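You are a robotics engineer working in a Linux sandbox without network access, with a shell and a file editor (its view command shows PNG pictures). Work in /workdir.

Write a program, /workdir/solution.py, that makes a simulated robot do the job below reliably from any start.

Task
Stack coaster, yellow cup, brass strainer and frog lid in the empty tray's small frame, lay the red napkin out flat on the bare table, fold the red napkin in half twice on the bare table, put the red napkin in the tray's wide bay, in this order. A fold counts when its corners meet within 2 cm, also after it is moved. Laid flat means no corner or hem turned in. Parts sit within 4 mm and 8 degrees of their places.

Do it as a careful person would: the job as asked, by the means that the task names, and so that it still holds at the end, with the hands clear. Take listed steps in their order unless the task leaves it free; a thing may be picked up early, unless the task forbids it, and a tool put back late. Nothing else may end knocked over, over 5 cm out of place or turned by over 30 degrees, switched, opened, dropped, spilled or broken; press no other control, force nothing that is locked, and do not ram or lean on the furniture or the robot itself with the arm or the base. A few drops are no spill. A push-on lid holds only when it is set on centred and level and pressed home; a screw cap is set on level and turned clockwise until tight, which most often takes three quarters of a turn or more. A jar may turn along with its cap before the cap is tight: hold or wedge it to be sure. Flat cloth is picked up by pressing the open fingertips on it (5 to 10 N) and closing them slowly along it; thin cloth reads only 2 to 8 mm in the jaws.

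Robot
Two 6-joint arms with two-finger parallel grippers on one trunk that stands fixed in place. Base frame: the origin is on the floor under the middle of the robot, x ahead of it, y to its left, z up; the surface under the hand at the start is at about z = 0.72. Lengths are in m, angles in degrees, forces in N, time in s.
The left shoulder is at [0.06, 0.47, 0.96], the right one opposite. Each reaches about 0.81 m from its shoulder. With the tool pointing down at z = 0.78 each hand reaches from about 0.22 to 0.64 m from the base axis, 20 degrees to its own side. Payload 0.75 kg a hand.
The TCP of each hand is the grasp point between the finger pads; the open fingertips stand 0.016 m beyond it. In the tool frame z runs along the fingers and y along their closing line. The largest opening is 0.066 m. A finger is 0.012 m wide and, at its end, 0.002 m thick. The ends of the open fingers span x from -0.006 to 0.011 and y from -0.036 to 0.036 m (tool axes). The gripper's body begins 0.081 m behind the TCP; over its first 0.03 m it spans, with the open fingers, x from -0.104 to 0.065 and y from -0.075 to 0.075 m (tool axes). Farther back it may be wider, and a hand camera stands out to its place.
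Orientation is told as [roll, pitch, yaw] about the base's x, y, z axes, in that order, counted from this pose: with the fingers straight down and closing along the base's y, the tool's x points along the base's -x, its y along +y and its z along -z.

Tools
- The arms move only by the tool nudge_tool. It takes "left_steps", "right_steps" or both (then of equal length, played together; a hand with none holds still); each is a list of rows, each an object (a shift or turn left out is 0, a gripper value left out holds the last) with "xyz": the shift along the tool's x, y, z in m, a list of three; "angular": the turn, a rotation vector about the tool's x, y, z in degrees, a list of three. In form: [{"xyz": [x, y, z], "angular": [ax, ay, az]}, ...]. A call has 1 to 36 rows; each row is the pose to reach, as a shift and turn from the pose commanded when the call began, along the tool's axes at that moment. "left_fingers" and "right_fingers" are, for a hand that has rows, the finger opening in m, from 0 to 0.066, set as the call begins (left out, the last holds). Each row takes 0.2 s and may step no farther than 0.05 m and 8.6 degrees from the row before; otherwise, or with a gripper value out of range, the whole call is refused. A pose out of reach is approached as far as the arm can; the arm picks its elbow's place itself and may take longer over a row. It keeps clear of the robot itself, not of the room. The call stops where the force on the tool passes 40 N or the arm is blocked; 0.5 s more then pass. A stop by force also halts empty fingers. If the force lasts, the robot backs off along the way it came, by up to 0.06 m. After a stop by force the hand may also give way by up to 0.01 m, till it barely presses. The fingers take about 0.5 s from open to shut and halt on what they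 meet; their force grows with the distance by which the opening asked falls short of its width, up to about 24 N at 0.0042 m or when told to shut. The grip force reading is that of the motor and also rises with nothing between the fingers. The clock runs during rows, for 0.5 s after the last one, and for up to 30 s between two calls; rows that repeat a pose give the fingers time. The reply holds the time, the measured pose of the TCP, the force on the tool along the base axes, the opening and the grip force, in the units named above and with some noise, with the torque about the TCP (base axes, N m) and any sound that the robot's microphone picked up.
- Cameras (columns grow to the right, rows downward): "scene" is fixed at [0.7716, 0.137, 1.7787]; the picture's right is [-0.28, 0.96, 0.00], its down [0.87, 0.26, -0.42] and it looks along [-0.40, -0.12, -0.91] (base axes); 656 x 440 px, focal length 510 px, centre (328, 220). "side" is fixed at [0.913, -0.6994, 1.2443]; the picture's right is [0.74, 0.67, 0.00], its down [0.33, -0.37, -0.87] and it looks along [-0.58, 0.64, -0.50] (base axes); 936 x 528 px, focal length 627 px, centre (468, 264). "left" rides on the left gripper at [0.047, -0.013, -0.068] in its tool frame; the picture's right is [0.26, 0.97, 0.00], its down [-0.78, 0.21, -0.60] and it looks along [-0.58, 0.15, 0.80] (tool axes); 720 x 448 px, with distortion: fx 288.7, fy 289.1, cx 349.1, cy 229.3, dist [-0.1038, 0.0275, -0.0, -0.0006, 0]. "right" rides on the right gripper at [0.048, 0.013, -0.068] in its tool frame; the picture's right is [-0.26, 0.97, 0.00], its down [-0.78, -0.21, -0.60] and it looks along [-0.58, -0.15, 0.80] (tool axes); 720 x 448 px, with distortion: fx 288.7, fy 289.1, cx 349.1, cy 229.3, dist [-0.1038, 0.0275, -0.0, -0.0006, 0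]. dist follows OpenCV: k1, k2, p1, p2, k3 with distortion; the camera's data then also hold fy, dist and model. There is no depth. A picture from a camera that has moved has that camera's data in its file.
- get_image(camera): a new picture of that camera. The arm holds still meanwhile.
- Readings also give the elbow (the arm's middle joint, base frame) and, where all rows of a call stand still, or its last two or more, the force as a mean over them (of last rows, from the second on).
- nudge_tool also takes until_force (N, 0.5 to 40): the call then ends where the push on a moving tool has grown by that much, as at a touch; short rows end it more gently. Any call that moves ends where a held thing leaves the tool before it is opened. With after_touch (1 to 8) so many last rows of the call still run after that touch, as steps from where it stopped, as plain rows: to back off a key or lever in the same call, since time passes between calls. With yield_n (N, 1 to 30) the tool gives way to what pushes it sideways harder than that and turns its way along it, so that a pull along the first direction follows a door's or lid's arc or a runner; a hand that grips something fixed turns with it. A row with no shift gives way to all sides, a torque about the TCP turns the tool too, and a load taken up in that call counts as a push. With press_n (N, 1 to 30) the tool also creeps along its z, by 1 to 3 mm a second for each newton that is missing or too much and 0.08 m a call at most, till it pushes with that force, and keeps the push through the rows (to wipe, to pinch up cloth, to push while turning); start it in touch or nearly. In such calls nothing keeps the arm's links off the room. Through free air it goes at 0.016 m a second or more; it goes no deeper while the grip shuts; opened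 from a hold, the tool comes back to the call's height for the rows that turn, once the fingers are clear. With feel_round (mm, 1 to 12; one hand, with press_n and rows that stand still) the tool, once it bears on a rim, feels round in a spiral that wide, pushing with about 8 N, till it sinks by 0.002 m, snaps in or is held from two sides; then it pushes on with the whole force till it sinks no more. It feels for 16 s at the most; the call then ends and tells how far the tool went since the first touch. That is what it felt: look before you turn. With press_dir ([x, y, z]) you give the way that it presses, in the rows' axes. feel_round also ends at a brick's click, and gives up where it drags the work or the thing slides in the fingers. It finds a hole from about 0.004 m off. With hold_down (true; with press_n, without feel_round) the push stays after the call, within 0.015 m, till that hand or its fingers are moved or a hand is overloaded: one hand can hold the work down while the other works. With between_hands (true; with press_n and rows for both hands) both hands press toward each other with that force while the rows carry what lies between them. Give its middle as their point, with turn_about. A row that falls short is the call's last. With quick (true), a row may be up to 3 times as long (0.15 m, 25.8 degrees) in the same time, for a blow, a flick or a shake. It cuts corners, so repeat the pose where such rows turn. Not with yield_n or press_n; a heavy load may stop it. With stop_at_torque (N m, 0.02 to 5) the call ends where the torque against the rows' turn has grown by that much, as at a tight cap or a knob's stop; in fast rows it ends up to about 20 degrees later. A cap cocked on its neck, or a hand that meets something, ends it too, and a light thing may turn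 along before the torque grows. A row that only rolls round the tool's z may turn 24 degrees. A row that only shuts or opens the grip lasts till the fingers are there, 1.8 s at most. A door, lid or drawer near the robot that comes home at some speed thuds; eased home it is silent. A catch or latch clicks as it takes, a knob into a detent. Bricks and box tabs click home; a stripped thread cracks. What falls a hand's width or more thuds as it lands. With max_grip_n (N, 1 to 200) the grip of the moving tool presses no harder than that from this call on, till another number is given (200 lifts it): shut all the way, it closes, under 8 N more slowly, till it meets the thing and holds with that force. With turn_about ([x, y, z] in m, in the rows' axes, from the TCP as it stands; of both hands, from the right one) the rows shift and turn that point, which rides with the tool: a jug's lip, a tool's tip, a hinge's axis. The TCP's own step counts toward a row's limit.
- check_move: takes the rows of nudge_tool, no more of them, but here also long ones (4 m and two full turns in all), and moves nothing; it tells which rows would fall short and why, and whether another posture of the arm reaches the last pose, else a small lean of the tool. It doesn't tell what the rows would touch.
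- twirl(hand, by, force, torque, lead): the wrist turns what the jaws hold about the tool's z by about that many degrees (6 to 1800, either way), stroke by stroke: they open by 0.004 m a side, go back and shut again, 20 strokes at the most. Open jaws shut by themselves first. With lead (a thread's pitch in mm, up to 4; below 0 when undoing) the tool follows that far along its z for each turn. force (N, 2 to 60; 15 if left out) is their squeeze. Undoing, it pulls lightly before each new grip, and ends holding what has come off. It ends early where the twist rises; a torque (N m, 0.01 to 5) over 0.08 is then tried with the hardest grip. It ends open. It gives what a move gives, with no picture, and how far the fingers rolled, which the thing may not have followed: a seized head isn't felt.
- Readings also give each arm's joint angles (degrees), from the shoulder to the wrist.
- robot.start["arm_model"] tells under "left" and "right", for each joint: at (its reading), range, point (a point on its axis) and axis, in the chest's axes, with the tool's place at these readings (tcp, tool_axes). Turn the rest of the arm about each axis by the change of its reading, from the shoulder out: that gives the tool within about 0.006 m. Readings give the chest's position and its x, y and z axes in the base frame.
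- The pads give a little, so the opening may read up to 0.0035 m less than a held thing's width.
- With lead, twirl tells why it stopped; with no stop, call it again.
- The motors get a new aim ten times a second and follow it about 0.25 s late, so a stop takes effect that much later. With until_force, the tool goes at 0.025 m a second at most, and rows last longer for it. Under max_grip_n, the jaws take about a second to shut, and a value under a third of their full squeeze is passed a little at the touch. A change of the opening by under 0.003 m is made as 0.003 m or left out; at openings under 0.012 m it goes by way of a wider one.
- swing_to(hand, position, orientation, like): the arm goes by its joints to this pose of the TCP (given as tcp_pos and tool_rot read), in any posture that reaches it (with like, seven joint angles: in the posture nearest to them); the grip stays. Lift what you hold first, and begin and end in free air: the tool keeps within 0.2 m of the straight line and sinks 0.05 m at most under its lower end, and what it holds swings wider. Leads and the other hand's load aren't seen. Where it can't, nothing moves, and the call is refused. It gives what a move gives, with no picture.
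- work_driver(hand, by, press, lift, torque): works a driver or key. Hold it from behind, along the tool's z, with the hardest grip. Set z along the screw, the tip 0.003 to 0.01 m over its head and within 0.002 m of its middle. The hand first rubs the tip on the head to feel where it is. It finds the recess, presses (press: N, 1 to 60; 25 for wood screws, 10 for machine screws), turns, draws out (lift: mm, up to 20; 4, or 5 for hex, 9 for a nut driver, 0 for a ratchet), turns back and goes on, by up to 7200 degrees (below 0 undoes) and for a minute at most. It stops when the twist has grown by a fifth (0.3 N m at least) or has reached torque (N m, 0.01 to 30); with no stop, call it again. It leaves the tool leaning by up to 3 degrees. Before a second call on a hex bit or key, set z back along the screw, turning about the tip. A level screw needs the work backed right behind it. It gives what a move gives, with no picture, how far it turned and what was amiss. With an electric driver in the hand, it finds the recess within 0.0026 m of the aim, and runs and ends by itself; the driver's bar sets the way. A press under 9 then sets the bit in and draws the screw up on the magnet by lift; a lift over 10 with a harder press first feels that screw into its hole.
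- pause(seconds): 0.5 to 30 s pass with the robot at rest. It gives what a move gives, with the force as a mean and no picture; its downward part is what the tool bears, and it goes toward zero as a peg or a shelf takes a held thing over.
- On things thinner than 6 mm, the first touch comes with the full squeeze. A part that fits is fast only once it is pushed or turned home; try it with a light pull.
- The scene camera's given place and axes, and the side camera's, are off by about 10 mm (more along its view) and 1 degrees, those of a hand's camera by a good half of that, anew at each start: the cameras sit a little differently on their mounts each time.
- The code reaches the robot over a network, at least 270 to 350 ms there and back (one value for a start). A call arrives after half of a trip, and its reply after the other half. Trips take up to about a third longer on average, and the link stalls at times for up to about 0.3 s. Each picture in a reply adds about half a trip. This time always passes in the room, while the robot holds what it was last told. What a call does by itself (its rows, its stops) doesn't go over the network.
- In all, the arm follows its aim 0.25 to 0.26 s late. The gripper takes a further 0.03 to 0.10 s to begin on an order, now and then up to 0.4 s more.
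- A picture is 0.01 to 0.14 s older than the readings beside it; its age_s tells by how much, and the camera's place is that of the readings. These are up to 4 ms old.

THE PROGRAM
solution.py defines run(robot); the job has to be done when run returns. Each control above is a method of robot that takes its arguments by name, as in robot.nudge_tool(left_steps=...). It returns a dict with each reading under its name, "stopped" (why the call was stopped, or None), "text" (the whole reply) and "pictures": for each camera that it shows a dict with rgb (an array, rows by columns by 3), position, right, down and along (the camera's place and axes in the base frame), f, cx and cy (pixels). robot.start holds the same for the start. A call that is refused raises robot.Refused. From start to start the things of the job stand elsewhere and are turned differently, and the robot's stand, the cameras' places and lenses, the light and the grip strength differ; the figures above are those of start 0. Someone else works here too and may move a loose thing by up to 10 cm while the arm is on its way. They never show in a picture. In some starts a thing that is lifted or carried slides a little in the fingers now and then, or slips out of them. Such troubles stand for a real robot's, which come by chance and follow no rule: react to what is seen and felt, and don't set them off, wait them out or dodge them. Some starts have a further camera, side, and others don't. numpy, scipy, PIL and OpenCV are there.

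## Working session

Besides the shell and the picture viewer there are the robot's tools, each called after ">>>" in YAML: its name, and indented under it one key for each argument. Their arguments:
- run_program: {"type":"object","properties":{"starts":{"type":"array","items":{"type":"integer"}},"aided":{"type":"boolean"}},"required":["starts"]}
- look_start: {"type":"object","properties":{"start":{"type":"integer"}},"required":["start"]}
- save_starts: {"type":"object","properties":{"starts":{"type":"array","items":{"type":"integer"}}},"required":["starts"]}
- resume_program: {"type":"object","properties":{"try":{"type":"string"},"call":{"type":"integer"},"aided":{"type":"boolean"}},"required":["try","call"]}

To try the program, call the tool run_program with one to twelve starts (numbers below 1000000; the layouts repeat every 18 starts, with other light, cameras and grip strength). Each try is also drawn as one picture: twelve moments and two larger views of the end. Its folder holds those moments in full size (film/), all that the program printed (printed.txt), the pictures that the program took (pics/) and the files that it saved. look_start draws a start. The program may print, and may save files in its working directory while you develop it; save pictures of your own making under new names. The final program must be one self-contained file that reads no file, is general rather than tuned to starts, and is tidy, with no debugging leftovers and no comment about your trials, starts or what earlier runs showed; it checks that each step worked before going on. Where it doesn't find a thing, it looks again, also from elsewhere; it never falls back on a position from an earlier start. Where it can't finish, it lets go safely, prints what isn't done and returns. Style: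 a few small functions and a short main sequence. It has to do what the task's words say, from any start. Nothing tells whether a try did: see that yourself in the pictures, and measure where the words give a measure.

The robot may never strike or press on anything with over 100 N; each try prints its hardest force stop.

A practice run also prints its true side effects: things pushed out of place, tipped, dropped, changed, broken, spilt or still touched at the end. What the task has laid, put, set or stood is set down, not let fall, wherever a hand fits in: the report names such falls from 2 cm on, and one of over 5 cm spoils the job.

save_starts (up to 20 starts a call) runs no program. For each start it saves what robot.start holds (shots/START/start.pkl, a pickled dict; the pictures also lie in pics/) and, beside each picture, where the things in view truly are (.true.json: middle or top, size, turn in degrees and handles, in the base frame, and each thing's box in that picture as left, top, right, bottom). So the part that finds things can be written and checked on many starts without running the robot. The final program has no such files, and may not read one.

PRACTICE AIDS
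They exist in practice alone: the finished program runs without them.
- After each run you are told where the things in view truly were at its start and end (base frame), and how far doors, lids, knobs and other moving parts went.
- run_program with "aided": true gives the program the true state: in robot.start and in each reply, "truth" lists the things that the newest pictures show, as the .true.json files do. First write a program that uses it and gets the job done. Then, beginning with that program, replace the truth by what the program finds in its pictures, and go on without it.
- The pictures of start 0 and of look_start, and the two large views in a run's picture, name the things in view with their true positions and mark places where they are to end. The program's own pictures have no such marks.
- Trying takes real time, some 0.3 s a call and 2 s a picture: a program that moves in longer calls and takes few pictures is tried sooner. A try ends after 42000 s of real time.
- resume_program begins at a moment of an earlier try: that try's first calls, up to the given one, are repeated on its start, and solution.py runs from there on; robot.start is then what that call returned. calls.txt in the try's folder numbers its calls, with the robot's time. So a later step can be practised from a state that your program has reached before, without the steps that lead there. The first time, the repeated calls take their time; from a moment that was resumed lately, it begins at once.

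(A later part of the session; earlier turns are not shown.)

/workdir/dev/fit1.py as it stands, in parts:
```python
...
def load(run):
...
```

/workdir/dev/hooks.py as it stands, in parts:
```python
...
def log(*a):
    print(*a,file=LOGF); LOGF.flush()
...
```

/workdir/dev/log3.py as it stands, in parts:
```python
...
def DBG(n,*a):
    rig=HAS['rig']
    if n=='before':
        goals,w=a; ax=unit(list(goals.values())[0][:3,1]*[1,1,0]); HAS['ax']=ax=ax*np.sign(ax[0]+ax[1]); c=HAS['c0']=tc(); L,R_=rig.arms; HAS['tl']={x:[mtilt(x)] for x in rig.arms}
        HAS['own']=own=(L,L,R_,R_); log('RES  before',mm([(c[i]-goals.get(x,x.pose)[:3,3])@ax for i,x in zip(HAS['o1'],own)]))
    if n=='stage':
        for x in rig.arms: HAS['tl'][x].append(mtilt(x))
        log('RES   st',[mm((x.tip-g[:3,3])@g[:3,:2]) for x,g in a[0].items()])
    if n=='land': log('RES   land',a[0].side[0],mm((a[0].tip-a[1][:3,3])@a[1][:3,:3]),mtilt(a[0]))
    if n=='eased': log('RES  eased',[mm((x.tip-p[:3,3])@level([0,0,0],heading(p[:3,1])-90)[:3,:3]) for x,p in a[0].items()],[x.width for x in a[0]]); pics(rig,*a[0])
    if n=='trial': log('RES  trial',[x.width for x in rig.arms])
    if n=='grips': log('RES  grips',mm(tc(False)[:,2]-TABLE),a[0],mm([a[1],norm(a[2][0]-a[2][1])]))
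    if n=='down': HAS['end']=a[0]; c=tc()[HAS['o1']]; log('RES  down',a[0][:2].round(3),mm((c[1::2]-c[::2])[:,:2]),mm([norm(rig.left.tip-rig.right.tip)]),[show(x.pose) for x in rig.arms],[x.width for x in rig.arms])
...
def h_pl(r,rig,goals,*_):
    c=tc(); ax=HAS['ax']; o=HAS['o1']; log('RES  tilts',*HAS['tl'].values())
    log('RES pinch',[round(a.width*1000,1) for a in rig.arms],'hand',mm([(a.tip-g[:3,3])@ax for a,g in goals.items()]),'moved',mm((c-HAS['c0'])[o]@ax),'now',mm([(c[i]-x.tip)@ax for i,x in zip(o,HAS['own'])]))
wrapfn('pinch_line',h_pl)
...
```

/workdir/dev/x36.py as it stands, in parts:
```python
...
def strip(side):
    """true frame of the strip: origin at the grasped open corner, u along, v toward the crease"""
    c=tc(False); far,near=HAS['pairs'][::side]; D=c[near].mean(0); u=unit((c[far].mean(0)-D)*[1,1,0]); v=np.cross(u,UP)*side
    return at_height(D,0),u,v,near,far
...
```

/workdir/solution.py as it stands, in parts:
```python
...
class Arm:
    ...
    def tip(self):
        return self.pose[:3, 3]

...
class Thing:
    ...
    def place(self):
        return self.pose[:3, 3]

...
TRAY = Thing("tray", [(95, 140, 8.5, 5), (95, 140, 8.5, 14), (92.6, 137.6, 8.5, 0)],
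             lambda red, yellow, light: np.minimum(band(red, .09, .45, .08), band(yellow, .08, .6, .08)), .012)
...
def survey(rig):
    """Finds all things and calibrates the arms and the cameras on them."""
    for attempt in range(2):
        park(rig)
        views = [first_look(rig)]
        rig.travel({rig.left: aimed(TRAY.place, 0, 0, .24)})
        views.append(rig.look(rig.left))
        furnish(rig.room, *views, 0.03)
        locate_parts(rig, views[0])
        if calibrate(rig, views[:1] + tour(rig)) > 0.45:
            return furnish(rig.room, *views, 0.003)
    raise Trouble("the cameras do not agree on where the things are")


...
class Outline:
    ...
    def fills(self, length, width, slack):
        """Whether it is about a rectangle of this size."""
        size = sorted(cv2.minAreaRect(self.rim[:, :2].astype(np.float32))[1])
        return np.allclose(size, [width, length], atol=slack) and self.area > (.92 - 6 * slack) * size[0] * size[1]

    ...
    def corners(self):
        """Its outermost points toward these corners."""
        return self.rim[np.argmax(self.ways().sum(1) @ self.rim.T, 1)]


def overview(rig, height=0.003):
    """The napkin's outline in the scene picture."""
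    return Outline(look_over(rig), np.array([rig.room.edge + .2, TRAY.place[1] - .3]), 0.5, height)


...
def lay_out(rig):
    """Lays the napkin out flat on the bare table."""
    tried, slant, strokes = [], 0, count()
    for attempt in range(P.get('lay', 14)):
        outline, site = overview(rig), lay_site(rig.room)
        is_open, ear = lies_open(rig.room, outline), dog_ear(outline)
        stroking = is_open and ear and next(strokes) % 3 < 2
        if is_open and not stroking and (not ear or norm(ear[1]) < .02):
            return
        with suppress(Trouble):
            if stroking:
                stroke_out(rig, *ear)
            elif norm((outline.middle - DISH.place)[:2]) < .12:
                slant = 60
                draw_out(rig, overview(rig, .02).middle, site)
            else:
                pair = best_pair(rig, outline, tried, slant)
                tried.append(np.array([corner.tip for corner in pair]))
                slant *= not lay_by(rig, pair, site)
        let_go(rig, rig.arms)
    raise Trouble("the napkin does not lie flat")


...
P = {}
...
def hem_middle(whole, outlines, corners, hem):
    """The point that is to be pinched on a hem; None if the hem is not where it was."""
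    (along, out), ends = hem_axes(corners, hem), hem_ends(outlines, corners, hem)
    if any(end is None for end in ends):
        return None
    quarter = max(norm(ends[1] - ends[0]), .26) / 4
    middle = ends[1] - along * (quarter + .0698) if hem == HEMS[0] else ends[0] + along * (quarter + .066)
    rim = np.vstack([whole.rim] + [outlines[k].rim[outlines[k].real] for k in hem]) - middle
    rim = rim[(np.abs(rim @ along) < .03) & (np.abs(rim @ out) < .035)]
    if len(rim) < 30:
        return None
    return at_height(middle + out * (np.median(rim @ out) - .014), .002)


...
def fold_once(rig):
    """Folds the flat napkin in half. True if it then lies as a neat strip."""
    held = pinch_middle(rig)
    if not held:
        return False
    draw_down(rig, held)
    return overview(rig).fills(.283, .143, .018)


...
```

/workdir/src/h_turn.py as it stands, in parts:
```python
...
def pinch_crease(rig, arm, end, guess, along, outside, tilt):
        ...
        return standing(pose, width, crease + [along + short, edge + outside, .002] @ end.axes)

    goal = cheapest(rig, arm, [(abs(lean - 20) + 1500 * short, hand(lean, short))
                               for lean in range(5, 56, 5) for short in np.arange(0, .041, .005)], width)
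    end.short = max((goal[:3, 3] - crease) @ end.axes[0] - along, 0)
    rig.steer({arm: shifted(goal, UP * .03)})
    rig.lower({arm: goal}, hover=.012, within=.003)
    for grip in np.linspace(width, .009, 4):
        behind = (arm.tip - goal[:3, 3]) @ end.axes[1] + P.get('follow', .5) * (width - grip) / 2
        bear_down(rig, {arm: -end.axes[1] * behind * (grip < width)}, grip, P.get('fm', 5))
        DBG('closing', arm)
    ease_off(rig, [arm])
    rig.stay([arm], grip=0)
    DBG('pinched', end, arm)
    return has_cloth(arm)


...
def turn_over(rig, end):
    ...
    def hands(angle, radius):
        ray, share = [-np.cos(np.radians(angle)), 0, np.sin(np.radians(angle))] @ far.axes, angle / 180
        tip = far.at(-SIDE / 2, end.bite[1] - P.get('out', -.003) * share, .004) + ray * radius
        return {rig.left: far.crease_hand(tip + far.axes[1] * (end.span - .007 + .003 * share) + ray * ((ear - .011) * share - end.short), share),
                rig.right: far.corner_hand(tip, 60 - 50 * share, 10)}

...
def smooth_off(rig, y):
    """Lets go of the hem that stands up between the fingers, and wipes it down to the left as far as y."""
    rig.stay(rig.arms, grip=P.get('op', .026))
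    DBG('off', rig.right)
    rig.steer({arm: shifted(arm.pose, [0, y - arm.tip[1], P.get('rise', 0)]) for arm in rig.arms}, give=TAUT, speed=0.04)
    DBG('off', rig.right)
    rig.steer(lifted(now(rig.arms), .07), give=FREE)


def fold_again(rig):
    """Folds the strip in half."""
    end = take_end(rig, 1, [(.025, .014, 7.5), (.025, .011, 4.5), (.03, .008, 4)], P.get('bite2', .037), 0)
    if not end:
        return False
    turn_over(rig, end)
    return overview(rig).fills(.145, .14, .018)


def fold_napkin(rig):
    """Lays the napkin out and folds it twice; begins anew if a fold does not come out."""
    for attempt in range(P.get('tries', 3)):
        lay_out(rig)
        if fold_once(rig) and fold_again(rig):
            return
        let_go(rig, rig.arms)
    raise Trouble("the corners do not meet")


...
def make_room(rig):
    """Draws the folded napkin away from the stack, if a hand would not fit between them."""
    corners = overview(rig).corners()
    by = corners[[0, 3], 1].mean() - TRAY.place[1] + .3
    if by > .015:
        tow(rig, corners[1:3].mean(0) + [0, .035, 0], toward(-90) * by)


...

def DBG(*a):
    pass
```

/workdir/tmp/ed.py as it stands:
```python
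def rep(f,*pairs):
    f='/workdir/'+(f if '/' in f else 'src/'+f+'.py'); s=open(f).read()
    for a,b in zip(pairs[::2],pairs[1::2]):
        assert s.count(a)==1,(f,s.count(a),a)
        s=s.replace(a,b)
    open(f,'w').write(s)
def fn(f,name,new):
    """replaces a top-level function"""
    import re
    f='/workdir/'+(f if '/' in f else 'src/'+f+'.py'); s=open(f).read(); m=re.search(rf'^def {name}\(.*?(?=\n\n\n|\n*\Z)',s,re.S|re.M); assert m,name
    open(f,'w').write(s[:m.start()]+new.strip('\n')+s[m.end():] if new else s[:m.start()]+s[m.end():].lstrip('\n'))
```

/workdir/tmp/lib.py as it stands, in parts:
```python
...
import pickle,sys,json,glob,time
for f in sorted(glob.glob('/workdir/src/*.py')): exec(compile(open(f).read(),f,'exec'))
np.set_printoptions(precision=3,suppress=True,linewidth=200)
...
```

View /workdir/tmp/v.png

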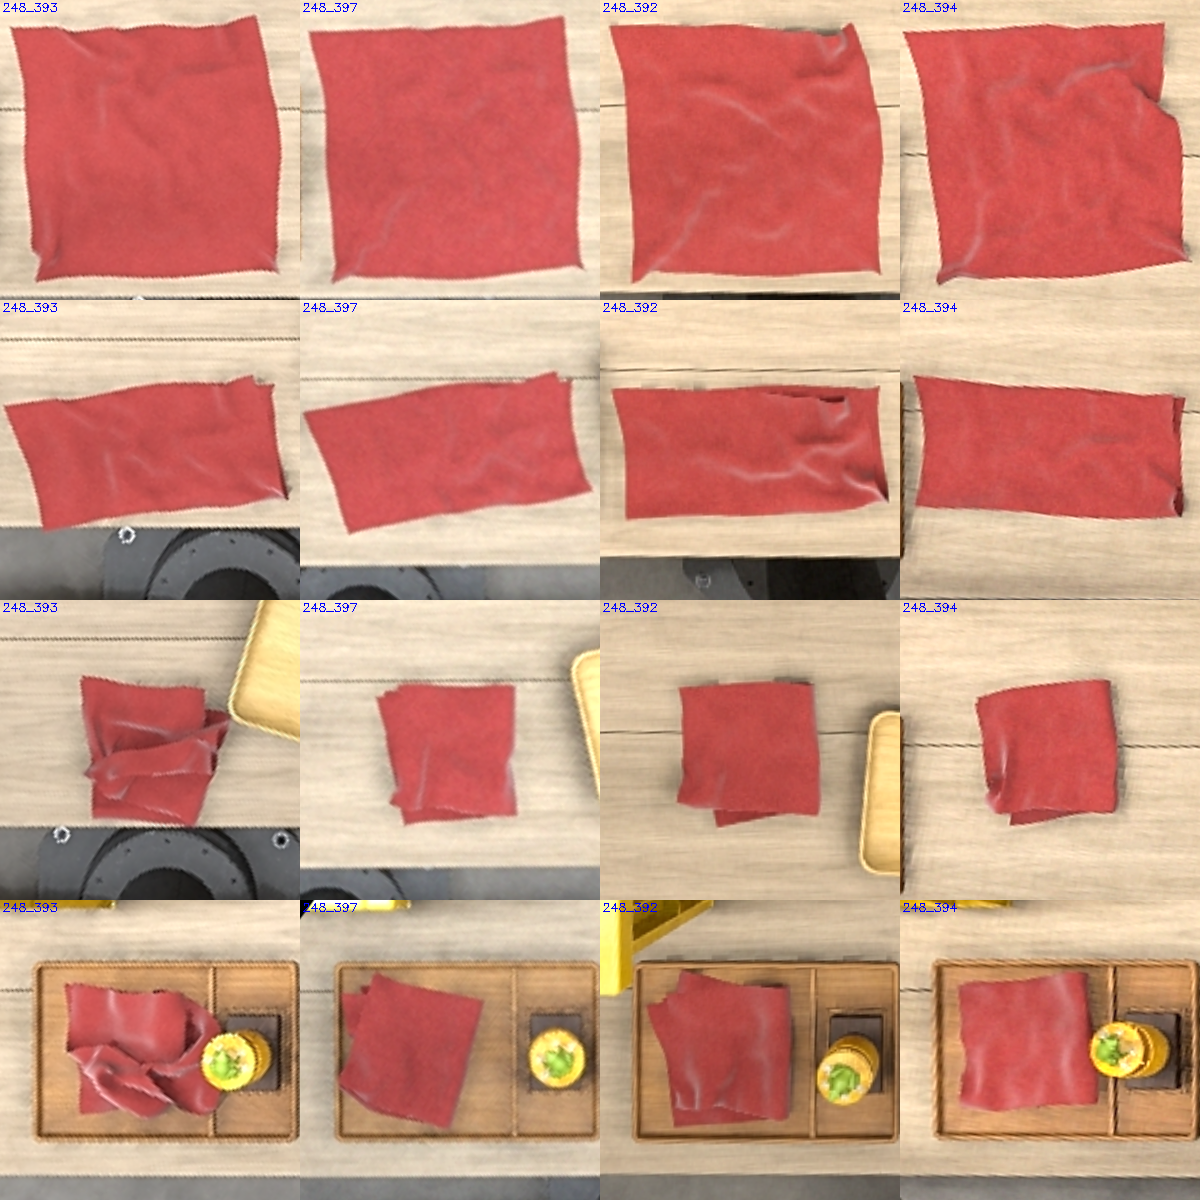

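```bash
cd /workdir && cat > tmp/st26.py <<'E'
import sys,glob,re,pickle,numpy as np
for d in sorted(glob.glob('runs/2[34]*')):
    if int(d[5:8])<int(sys.argv[1]): continue
    try: L=open(d+'/dev.txt').read().split('\n'); _,pics=pickle.load(open(d+'/log.pkl','rb'))
    except: continue
    T={p[0]:[t for t in (p[4] or []) if t['name']=='red napkin'] for p in pics}
    n=None; ev={}
    for l in L:
        m=re.match(r'#(\d+) pic',l)
        if m and T.get(int(m[1])): n=int(m[1])
        for k in ('RES  hang','RES  down','RES F1'):
            if l.startswith(k) and k not in ev: ev[k]=(np.array(T[n][0]['own_corners'])*1000,l)
    if len(ev)<3: continue
    a,b=ev['RES  down'][0],ev['RES F1'][0]
    l=ev['RES  down'][1]; end=np.array([float(x) for x in re.search(r'\[(.*?)\]',l)[1].split()])*1000
    print(d[5:].replace('_start',' '),int(d.split('start')[1])%18,end.astype(int),'down',(a[:,:2]-end).round().astype(int).tolist(),'moved',(b-a)[:,:2].round().astype(int).tolist(),re.search(r"\['hd.*?\]",l)[0],ev['RES  hang'][1][14:36])
E
python3 tmp/st26.py 235
```

```text
235 350 8 [330  29] down [[124, 137], [111, 126], [108, -147], [112, -137]] moved [[3, 6], [2, 6], [-5, 3], [-4, 4]] ['hd-90 t39>23', 'hd-268 t20>59'] [[13, 13], [22, 18]] y
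235 351 9 [317 -77] down [[127, 152], [122, 145], [118, -134], [117, -117]] moved [[2, 4], [2, 4], [-7, 3], [-6, 4]] ['hd-93 t33>-20', 'hd-269 t14>60'] [[14, 8], [31, 7]] y [
235 352 10 [317 -73] down [[118, 144], [108, 143], [104, -135], [115, -124]] moved [[2, 2], [2, 2], [-2, 2], [-2, 2]] ['hd-91 t38>-18', 'hd-269 t15>62'] [[19, 1], [36, 3]] y [
235 353 11 [330 120] down [[117, 145], [105, 128], [117, -143], [120, -123]] moved [[17, 14], [18, 18], [-31, 18], [-30, 15]] ['hd-91 t39>23', 'hd-270 t41>31'] [[26, 15], [41, 23]] y
235 354 12 [372  87] down [[123, 136], [112, 146], [111, -114], [100, -134]] moved [[13, 12], [13, 13], [-22, 11], [-27, 16]] ['hd-91 t18>-55', 'hd-268 t27>60'] [[31, -3], [20, -20]] 
235 357 15 [331  77] down [[126, 137], [124, 129], [119, -147], [121, -138]] moved [[-9, -5], [-10, -4], [4, -5], [4, -5]] ['hd-90 t39>23', 'hd-267 t34>29'] [[22, 8], [30, 13]] y 
235 358 16 [305 -25] down [[125, 146], [118, 129], [103, -146], [117, -119]] moved [[-16, -4], [-14, -4], [6, -5], [6, -3]] ['hd-93 t28>-20', 'hd-267 t28>20'] [[27, 14], [32, 32]] y
235 359 17 [330  40] down [[125, 152], [116, 139], [108, -132], [116, -120]] moved [[7, 11], [7, 11], [-14, 8], [-12, 8]] ['hd-92 t17>-39', 'hd-269 t39>23'] [[31, 16], [20, 4]] y 
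235 360 0 [330  25] down [[129, 137], [124, 131], [111, -150], [122, -137]] moved [[5, 8], [5, 6], [-3, 8], [-3, 9]] ['hd-91 t39>23', 'hd-268 t20>61'] [[20, 4], [5, 11]] y [
235 372 12 [369 120] down [[108, 131], [115, 151], [137, -124], [94, -142]] moved [[1, -1], [1, 0], [0, 1], [-1, 1]] ['hd-91 t39>24', 'hd-268 t34>76'] [[49, -15], [19, -19]]
241 361 1 [330  27] down [[122, 138], [116, 129], [109, -146], [116, -134]] moved [[-6, -3], [-6, -3], [3, -4], [3, -4]] ['hd-90 t39>24', 'hd-268 t20>61'] [[23, 10], [19, 6]] y 
241 362 2 [375  50] down [[122, 147], [111, 139], [111, -133], [118, -119]] moved [[-4, -1], [-4, -1], [-8, -2], [-8, -2]] ['hd-91 t19>-52', 'hd-269 t36>25'] [[25, 13], [18, 7]] y 
241 363 3 [335  78] down [[122, 142], [114, 130], [110, -142], [117, -132]] moved [[-8, -3], [-7, -3], [3, -2], [4, -2]] ['hd-91 t39>23', 'hd-267 t34>29'] [[18, 17], [41, 6]] y 
241 365 5 [330  65] down [[131, 140], [119, 128], [110, -140], [116, -130]] moved [[-3, 0], [-2, 0], [-11, 0], [-10, 0]] ['hd-91 t16>-60', 'hd-269 t40>26'] [[10, 19], [37, 3]] y 
241 366 6 [330  -4] down [[121, 153], [136, 132], [124, -147], [124, -125]] moved [[-11, -1], [-9, 0], [-2, 0], [-3, 0]] ['hd-93 t43>-17', 'hd-268 t29>22'] [[16, 20], [20, 18]] y
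241 367 7 [330  34] down [[125, 137], [114, 128], [113, -148], [108, -133]] moved [[-1, 0], [0, 0], [-7, 0], [-5, 1]] ['hd-90 t41>30', 'hd-269 t21>61'] [[12, 12], [44, 10]] y
241 368 8 [330  23] down [[119, 133], [116, 133], [102, -139], [94, -139]] moved [[1, 1], [1, 2], [0, 0], [0, 2]] ['hd-91 t39>23', 'hd-269 t20>62'] [[17, -2], [56, -17]] 
241 369 9 [305 -77] down [[122, 149], [112, 143], [120, -135], [124, -120]] moved [[0, 1], [0, 2], [-5, 1], [-5, 2]] ['hd-90 t28>-0', 'hd-269 t14>67'] [[11, 7], [26, 11]] y 
241 370 10 [305 -69] down [[129, 139], [117, 133], [110, -145], [109, -132]] moved [[0, 3], [1, 3], [-4, 2], [-3, 3]] ['hd-89 t29>-12', 'hd-269 t14>63'] [[8, 7], [36, 7]] y [1
241 371 11 [330 120] down [[132, 130], [120, 124], [120, -149], [123, -136]] moved [[-26, -6], [-18, -8], [12, -9], [11, -10]] ['hd-90 t39>23', 'hd-269 t41>31'] [[-1, 4], [48, 2]] y [
241 373 13 [330 120] down [[125, 140], [123, 130], [117, -143], [121, -136]] moved [[1, 3], [1, 2], [-5, 2], [-5, 2]] ['hd-91 t39>23', 'hd-269 t41>31'] [[23, 10], [31, 4]] y 
242 374 14 [330 106] down [[121, 138], [121, 132], [121, -144], [120, -138]] moved [[-15, -7], [-17, -7], [8, -5], [8, -6]] ['hd-90 t39>23', 'hd-269 t40>29'] [[26, 5], [30, 5]] y [
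242 375 15 [330  77] down [[119, 130], [121, 125], [117, -150], [99, -133]] moved [[-4, -2], [-4, -1], [2, -1], [1, -2]] ['hd-90 t39>23', 'hd-268 t35>29'] [[24, 5], [10, 37]] y 
242 376 16 [305 -26] down [[121, 151], [116, 144], [113, -134], [118, -126]] moved [[-8, -3], [-8, -4], [3, -2], [4, -2]] ['hd-93 t28>-21', 'hd-267 t28>19'] [[22, 8], [24, 5]] y [
242 377 17 [330  26] down [[125, 150], [113, 143], [115, -134], [126, -118]] moved [[-15, -2], [-13, -2], [6, -3], [4, -3]] ['hd-91 t17>-55', 'hd-268 t37>21'] [[23, 9], [20, 8]] y [
242 378 0 [330  25] down [[127, 145], [122, 134], [116, -140], [123, -131]] moved [[-5, -2], [-6, -3], [5, -2], [4, -2]] ['hd-91 t39>24', 'hd-268 t20>62'] [[26, 12], [35, 9]] y 
242 379 1 [330  32] down [[112, 130], [111, 117], [103, -160], [101, -140]] moved [[5, 7], [6, 6], [-4, 4], [-2, 5]] ['hd-91 t39>23', 'hd-268 t21>60'] [[30, 11], [4, 22]] y 
242 380 2 [374  43] down [[118, 155], [113, 141], [109, -133], [118, -118]] moved [[1, 0], [0, 1], [-6, 1], [-5, 1]] ['hd-91 t18>-51', 'hd-269 t35>25'] [[34, 16], [23, 14]] y
242 381 3 [334  76] down [[125, 139], [116, 129], [111, -144], [113, -132]] moved [[-6, -1], [-4, -1], [2, -1], [1, -1]] ['hd-91 t39>23', 'hd-268 t34>29'] [[16, 14], [34, 11]] y
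242 382 4 [330  30] down [[137, 141], [129, 127], [125, -144], [129, -133]] moved [[-7, -5], [-6, -4], [3, -6], [3, -6]] ['hd-90 t39>24', 'hd-269 t20>60'] [[30, 13], [34, 10]] y
242 383 5 [330  52] down [[121, 144], [112, 131], [99, -146], [115, -129]] moved [[-3, -2], [-3, -3], [1, -3], [2, -3]] ['hd-91 t16>-61', 'hd-269 t40>23'] [[33, 16], [28, 24]] y
242 384 6 [330  -9] down [[134, 148], [122, 137], [118, -136], [128, -125]] moved [[3, 6], [3, 6], [-13, 7], [-12, 7]] ['hd-94 t43>-17', 'hd-267 t27>23'] [[31, 23], [15, 0]] y 
248 386 8 [330  29] down [[123, 133], [102, 123], [104, -153], [113, -141]] moved [[2, 7], [3, 7], [-4, 4], [-3, 4]] ['hd-90 t39>23', 'hd-268 t20>60'] [[28, 12], [46, 14]] y
248 387 9 [305 -77] down [[120, 146], [113, 139], [115, -138], [114, -122]] moved [[2, 4], [1, 4], [-7, 2], [-5, 2]] ['hd-90 t28>-1', 'hd-269 t14>68'] [[25, 5], [23, 20]] y 
248 388 10 [305 -66] down [[121, 136], [115, 126], [98, -153], [112, -137]] moved [[1, 2], [1, 1], [-2, 2], [-2, 2]] ['hd-90 t28>-11', 'hd-269 t14>63'] [[15, 7], [14, 15]] y 
248 390 12 [370 115] down [[122, 141], [112, 135], [105, -139], [113, -130]] moved [[-3, -2], [-3, -3], [2, -2], [2, -1]] ['hd-91 t39>23', 'hd-269 t30>68'] [[4, -1], [1, 4]] y [1
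248 391 13 [330 120] down [[128, 144], [125, 133], [114, -145], [113, -135]] moved [[3, 3], [3, 3], [-8, 5], [-6, 5]] ['hd-90 t39>24', 'hd-270 t42>31'] [[3, 9], [43, 1]] y [7
248 392 14 [317 114] down [[123, 150], [118, 137], [114, -133], [110, -110]] moved [[-10, 0], [-9, 0], [3, -1], [3, 1]] ['hd-91 t14>-64', 'hd-270 t40>26'] [[21, 11], [28, 10]] y
248 393 15 [331  76] down [[128, 139], [118, 128], [107, -148], [119, -125]] moved [[-29, -12], [-24, -12], [14, -12], [13, -11]] ['hd-91 t39>23', 'hd-268 t34>30'] [[5, 11], [42, 21]] y 
248 394 16 [305 -23] down [[130, 134], [122, 125], [110, -150], [113, -139]] moved [[0, 1], [1, 1], [-2, 1], [-1, 2]] ['hd-92 t34>32', 'hd-269 t19>75'] [[8, 11], [43, 19]] y 
248 395 17 [330  26] down [[116, 152], [107, 143], [112, -133], [120, -124]] moved [[-4, -1], [-3, -1], [2, -1], [2, -1]] ['hd-91 t17>-55', 'hd-269 t37>21'] [[19, 9], [28, 4]] y [
248 396 0 [330  25] down [[126, 144], [121, 131], [116, -145], [125, -133]] moved [[-10, -8], [-9, -7], [4, -8], [3, -8]] ['hd-90 t40>22', 'hd-269 t20>61'] [[24, 14], [21, 10]] y
248 397 1 [330  24] down [[118, 135], [113, 125], [100, -150], [111, -129]] moved [[-34, -10], [-29, -10], [18, -11], [16, -14]] ['hd-90 t39>22', 'hd-269 t20>61'] [[21, 8], [40, 10]] y 
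```

```bash
cd /workdir && cat > tmp/clean.py <<'E'
import re,glob
s=''.join(open(f).read() for f in sorted(glob.glob('/workdir/src/*.py')))
s=s.replace('\n\ndef DBG(*a):\n    pass\n','').replace('P = {}\n','')
s=re.sub(r'(?m)^ *DBG\(.*\n','',s)
s=re.sub(r"P\.get\('\w+', (\([^()]*\)|[^()]*)\)",r'\1',s)
s=re.sub(r'\n{4,}','\n\n\n',s)
assert 'DBG' not in s and 'P.get' not in s
open('/workdir/solution.py','w').write(s)
E
cat > build.sh <<'E'
#!/bin/sh
# usage: build.sh [dev main]; without argument: the final program
cd /workdir
if [ -n "$1" ]; then cat src/*.py dev/hooks.py "$@" > solution.py; else python3 tmp/clean.py; fi
python3 -m py_compile solution.py && wc -l solution.py
cat src/*.py | grep -oE "^(def|class) \w+|^[A-Za-z_]+ =" | sort | uniq -d | sed "s/^/DUPLICATE /"
E
cd tmp && python3 - <<'E'
from ed import *
rep('h_fold',"(quarter + .0698)","(quarter + .071)",
 "return overview(rig).fills(.283, .143, .018)","return overview(rig).fills(.283, .143, .035)",
 '"""Folds the flat napkin in half. True if it then lies as a neat strip."""','"""Folds the flat napkin in half. True if it then lies as a strip."""')
rep('h_turn',"by = corners[[0, 3], 1].mean() - TRAY.place[1] + .3","by = corners[:, 1].max() - TRAY.place[1] + .295",
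 "return overview(rig).fills(.145, .14, .018)","return overview(rig).fills(.145, .14, .04)",
 '"""Folds the strip in half."""','"""Folds the strip in half. True if it then lies as a square."""',
 "range(P.get('tries', 3))","range(2)",
 "end.bite[1] - P.get('out', -.003) * share","end.bite[1] + P.get('in', .003) * share",
 "[0, y - arm.tip[1], P.get('rise', 0)]","[0, y - arm.tip[1], 0]",
 "P.get('follow', .5) * (width - grip) / 2","(width - grip) / 4")
rep('g_lay',"P.get('lay', 14)","P.get('lay', 9)")
E
cd ..; ./build.sh; python3 -m pyflakes solution.py 2>&1 | head; awk 'length>140' solution.py | wc -l; grep -n "def DBG" -B3 -A3 src/h_turn.py | cat -A | cut -c1-60; sed -n '/^def stow/,$p' solution.py
```

```text
1946 solution.py
python3.13: No module named pyflakes
3
245-        raise Trouble("the napkin has come unfolded")$
246-$
247-$
248:def DBG(*a):$
249-    pass$
def stow(rig):
    """Lifts the folded napkin by its open corner, stands it on its fold in the tray's wide bay and lays it down."""
    def hand(place, x, y, height, lean, tilt):
        return {rig.left: place @ tilted(hand_pose([x, y, height], 0, lean), -90, tilt)}

    make_room(rig)
    end = take_end(rig, -1, [(.05, .009, 11), (.02, .009, 9), (.014, .012, 5), (.014, .01, 7)], .05, .00215)
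    if not end:
        raise Trouble("cannot pick up the folded napkin")
    slip_off(rig, rig.right)
    park(rig, [rig.right])
    here, bay = level(end.at(.07, .07, 0), end.yaw + 90), TRAY.pose @ frame(position=[0, .044, .006])
    rig.steer(*[hand(here, *station) for station in ((.04, .03, .07, 15, 32), (.01, .02, .13, 25, 15), (-.02, .03, .19, 30, 0))], speed=0.08)
    rig.travel(hand(bay, 0, -.02, .28, 30, 0), over=.29, give=HELD, speed=0.12)
    for way in (STAND[:2], STAND[2:4], STAND[4:]):
        rig.steer(*[hand(bay, *station) for station in way], give=TAUT, speed=0.07)
    slip_off(rig, rig.left)
    if not overview(rig).fills(.145, .14, .03):
        raise Trouble("the napkin has come unfolded")


# ---------------------------------------------------------------- the job

def withdraw(rig):
    """Sets down whatever the hands still hold, and takes them clear."""
    for arm in rig.arms:
        if .0006 < arm.width < .059:
            floor = rig.room.top_near(arm.tip, .03) + .003
            rig.move({arm: shifted(arm.pose, UP * min(0, floor - arm.tip[2]))}, speed=0.04, free=False, until_force=10)
            rig.stay([arm], grip=OPEN)
            rig.move(lifted(now([arm]), .06), speed=0.06)
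    park(rig)


def run(robot):
    rig = Rig(robot)
    steps = {"find the things": survey,
             **{f"stack the {part.name}": partial(stack, part=part) for part in PARTS},
             "lay out and fold the napkin": fold_napkin,
             "put the napkin in the tray": stow}
    try:
        for name in list(steps):
            steps[name](rig)
            del steps[name]
    except Trouble as trouble:
        print(f"Not done: {'; '.join(steps)}. Reason: {trouble}.")
        with suppress(Trouble):
            withdraw(rig)
```

```bash
cd /workdir; for d in runs/235_* runs/24[128]_*; do echo -n "${d:5} "; grep "RES pinch\|RES  hang\|RES F1\|RES  before" $d/dev.txt | sed -e 's/RES  before/bef/; s/RES pinch//; s/hand.*moved/mv/; s/RES  hang.* z / z/; s/RES F1.*T-B/F1/' | tr -d '\n,' | cut -c1-230; echo; done
```

```text
235_start350 bef [-135 135 -137 132] [1.3 1.6] mv [5 -10 15 -10] now [-129 127 -122 121] z[35 36 30 40] [255]F1 left [14 11 4] right [5 11 1]

235_start351 bef [-132 137 -130 134] [0.0 1.8] mv [1 -1 13 -13] now [-133 134 -118 121]bef [-130 137 -118 120] [1.8 1.8] mv [15 -9 -1 1] now [-117 127 -120 120] z[34 33 29 37] [234]F1 left [5 7 9] right [0 18 12]

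235_start352 bef [-134 138 -133 111] [1.7 0.0] mv [19 -12 -15 -3] now [-114 127 -152 105]bef [-114 126 -132 124] [1.7 1.9] mv [2 1 6 -7] now [-113 126 -124 120] z[37 34 33 32] [235]F1 left [10 1 8] right [11 11 6]

235_start353 bef [-130 134 -132 134] [1.7 1.4] mv [11 -36 1 -8] now [-119 99 -131 126] z[40 40 26 41] [247]F1 left [11 13 14] right [4 17 9]

235_start354 bef [-128 136 -129 115] [1.6 1.8] mv [11 -10 14 -4] now [-118 126 -117 109] z[35 37 28 60] [230]F1 left [11 -11 2] right [-16 -15 -10]

235_start355 
235_start356 
235_start357 bef [-135 137 -136 132] [1.6 1.6] mv [10 -13 12 -8] now [-124 125 -126 123] z[31 33 36 42] [252]F1 left [3 7 4] right [2 9 6]

235_start358 bef [-131 135 -133 135] [1.7 1.7] mv [13 -8 14 -20] now [-120 124 -121 113] z[33 31 41 38] [231]F1 left [5 17 4] right [14 29 9]

235_start359 bef [-134 137 -133 136] [1.7 1.7] mv [14 -12 13 -12] now [-119 126 -120 125] z[25 25 26 28] [231]F1 left [9 13 4] right [10 12 7]

235_start360 bef [-132 137 -132 133] [0.0 1.9] mv [0 4 13 -6] now [-129 143 -120 125]bef [-135 138 -121 124] [1.9 1.9] mv [14 -11 0 2] now [-119 128 -121 125] z[32 32 34 35] [251]F1 left [5 8 6] right [11 14 2]

235_start372 bef [-135 138 -132 107] [1.0 1.8] mv [7 -11 -7 -5] now [-130 125 -145 96] z[33 46 10 62] [256]F1 left [-7 -21 7] right [-44 -18 -9]

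241_start361 bef [-135 135 -137 137] [1.7 1.7] mv [10 -11 15 -13] now [-123 126 -124 122] z[32 32 30 30] [254]F1 left [6 9 5] right [7 12 8]

241_start362 bef [-131 135 -135 137] [1.7 1.7] mv [14 -9 20 -9] now [-119 124 -121 122] z[35 34 28 31] [232]F1 left [11 8 3] right [7 14 6]

241_start363 bef [-130 133 -136 137] [0.0 1.7] mv [-1 5 19 -10] now [-131 137 -122 122]bef [-134 134 -121 122] [1.7 1.7] mv [12 -13 -1 1] now [-121 123 -122 123] z[33 32 34 37] [252]F1 left [7 12 5] right [8 10 6]

241_start364 
241_start365 bef [-124 133 -137 134] [1.9 1.9] mv [6 -11 13 -11] now [-117 123 -124 123] z[27 22 31 34] [231]F1 left [11 12 3] right [7 10 7]

241_start366 bef [-135 136 -135 135] [1.6 1.1] mv [27 -9 1 -12] now [-109 125 -135 123] z[25 46 29 36] [234]F1 left [-17 20 -1] right [-1 22 6]

241_start367 bef [-132 135 -134 124] [0.0 1.7] mv [2 5 14 -10] now [-130 140 -122 112]bef [-133 137 -122 110] [1.7 1.7] mv [14 -13 0 1] now [-116 127 -123 111] z[36 34 29 41] [253]F1 left [10 9 6] right [-3 16 22]

241_start368 bef [-132 138 -134 124] [1.6 1.6] mv [12 -13 0 -23] now [-119 126 -135 99] z[34 37 26 52] [250]F1 left [3 -1 8] right [-8 2 22]

241_start369 bef [-132 137 -132 139] [1.9 1.8] mv [10 -14 15 -10] now [-121 123 -118 128] z[37 35 30 32] [246]F1 left [10 5 10] right [4 16 11]

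241_start370 bef [-127 133 -137 126] [0.0 1.8] mv [-1 8 11 -13] now [-127 142 -125 113]bef [-134 135 -125 112] [1.8 1.8] mv [18 -11 -1 0] now [-115 125 -126 112] z[34 27 31 38] [241]F1 left [11 6 4] right [0 14 19]

241_start371 bef [-135 136 -135 135] [1.6 1.6] mv [11 -13 17 -17] now [-123 124 -120 115] z[31 27 32 39] [245]F1 left [4 8 0] right [2 12 5]

241_start373 bef [-131 136 -133 134] [1.5 1.9] mv [8 -12 15 -8] now [-123 124 -120 123] z[30 30 33 35] [254]F1 left [2 11 6] right [4 7 5]

242_start374 bef [-132 135 -137 136] [1.9 1.7] mv [8 -14 12 -11] now [-123 122 -126 123] z[32 34 34 41] [249]F1 left [2 6 6] right [-1 5 6]

242_start375 bef [-132 134 -134 131] [1.6 1.1] mv [13 -11 1 -7] now [-121 122 -134 123] z[38 42 28 44] [248]F1 left [-2 4 8] right [-19 16 2]

242_start376 bef [-134 135 -133 139] [1.9 1.9] mv [11 -12 12 -13] now [-122 124 -121 126] z[30 31 27 27] [236]F1 left [5 8 6] right [6 8 6]

242_start377 bef [-133 137 -133 138] [1.7 1.7] mv [12 -9 19 -12] now [-122 126 -116 125] z[27 25 34 30] [234]F1 left [10 7 3] right [9 16 0]

242_start378 bef [-133 137 -134 140] [0.0 1.7] mv [0 5 15 -14] now [-131 144 -120 125]bef [-137 138 -120 124] [1.7 1.7] mv [13 -13 0 1] now [-122 127 -121 124] z[33 37 30 33] [254]F1 left [6 12 2] right [6 9 8]

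242_start379 bef [-133 134 -139 126] [1.1 1.6] mv [-2 -14 11 -24] now [-132 123 -130 100] z[33 38 34 40] [250]F1 left [0 14 4] right [0 21 3]

242_start380 bef [-133 135 -135 134] [1.8 1.8] mv [15 -11 17 -6] now [-119 123 -122 124] z[33 37 33 31] [235]F1 left [6 13 7] right [10 15 2]

242_start381 bef [-129 133 -136 132] [0.0 1.7] mv [-3 1 16 -10] now [-132 134 -122 120]bef [-132 134 -122 119] [1.7 1.7] mv [11 -11 1 0] now [-122 122 -122 118] z[34 31 32 35] [252]F1 left [7 10 7] right [1 12 7]

242_start382 bef [-127 134 -138 134] [0.0 1.6] mv [-7 -3 14 -15] now [-135 130 -123 120]bef [-131 134 -123 119] [1.9 1.6] mv [9 -10 1 1] now [-121 125 -123 120] z[35 32 31 35] [252]F1 left [7 13 3] right [4 11 9]

242_start383 bef [-136 133 -138 136] [2.0 1.8] mv [9 -13 13 -21] now [-123 123 -125 115] z[30 29 44 35] [238]F1 left [9 14 4] right [17 17 5]

242_start384 bef [-135 137 -135 136] [1.9 1.9] mv [15 -19 15 -13] now [-119 119 -121 123] z[28 37 29 31] [233]F1 left [12 11 5] right [11 11 4]

242_start385 
248_start386 bef [-133 136 -137 133] [1.0 1.7] mv [1 -10 16 -11] now [-132 126 -124 120] z[35 33 28 31] [252]F1 left [20 10 1] right [10 12 7]

248_start387 bef [-131 137 -129 135] [1.6 1.6] mv [12 -10 11 -22] now [-119 127 -116 115] z[36 37 32 37] [242]F1 left [8 7 8] right [1 16 4]

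248_start388 bef [-132 135 -139 131] [0.0 1.8] mv [2 5 11 -25] now [-132 137 -128 107]bef [-134 135 -128 105] [2.1 1.8] mv [14 -13 1 4] now [-117 125 -128 108] z[37 33 45 40] [241]F1 left [6 11 5] right [14 16 0]

248_start389 
248_start390 bef [-134 140 -128 139] [1.6 1.9] mv [42 -12 23 -7] now [-94 127 -108 129] z[34 31 42 45] [253]F1 left [10 7 0] right [8 10 -2]

248_start391 bef [-124 136 -129 134] [1.7 5.9] mv [5 -13 12 -22] now [-118 123 -119 110] z[36 32 30 48] [252]F1 left [3 11 2] right [1 10 8]

248_start392 bef [-134 136 -133 134] [1.9 1.6] mv [14 -11 15 -15] now [-122 123 -120 118] z[30 27 29 43] [231]F1 left [4 13 6] right [-4 25 5]

248_start393 bef [-134 137 -133 137] [1.9 5.3] mv [14 -12 15 -22] now [-121 124 -121 113] z[38 33 36 41] [250]F1 left [5 11 2] right [11 24 8]

248_start394 bef [-133 137 -131 122] [1.8 1.8] mv [10 -14 10 -9] now [-122 124 -120 114] z[27 25 31 38] [254]F1 left [7 9 7] right [4 12 7]

248_start395 bef [-133 137 -132 139] [1.9 1.7] mv [13 -12 16 -11] now [-123 122 -121 123] z[27 26 28 28] [239]F1 left [8 9 4] right [8 9 8]

248_start396 bef [-134 137 -131 142] [0.0 1.6] mv [2 6 15 -14] now [-134 140 -118 127]bef [-137 138 -118 125] [1.8 1.6] mv [14 -11 0 3] now [-122 128 -119 128] z[28 31 32 29] [251]F1 left [4 12 6] right [8 12 7]

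248_start397 bef [-132 135 -136 133] [1.8 1.6] mv [11 -9 15 -13] now [-121 126 -123 119] z[32 29 37 31] [247]F1 left [0 10 5] right [9 18 6]
```

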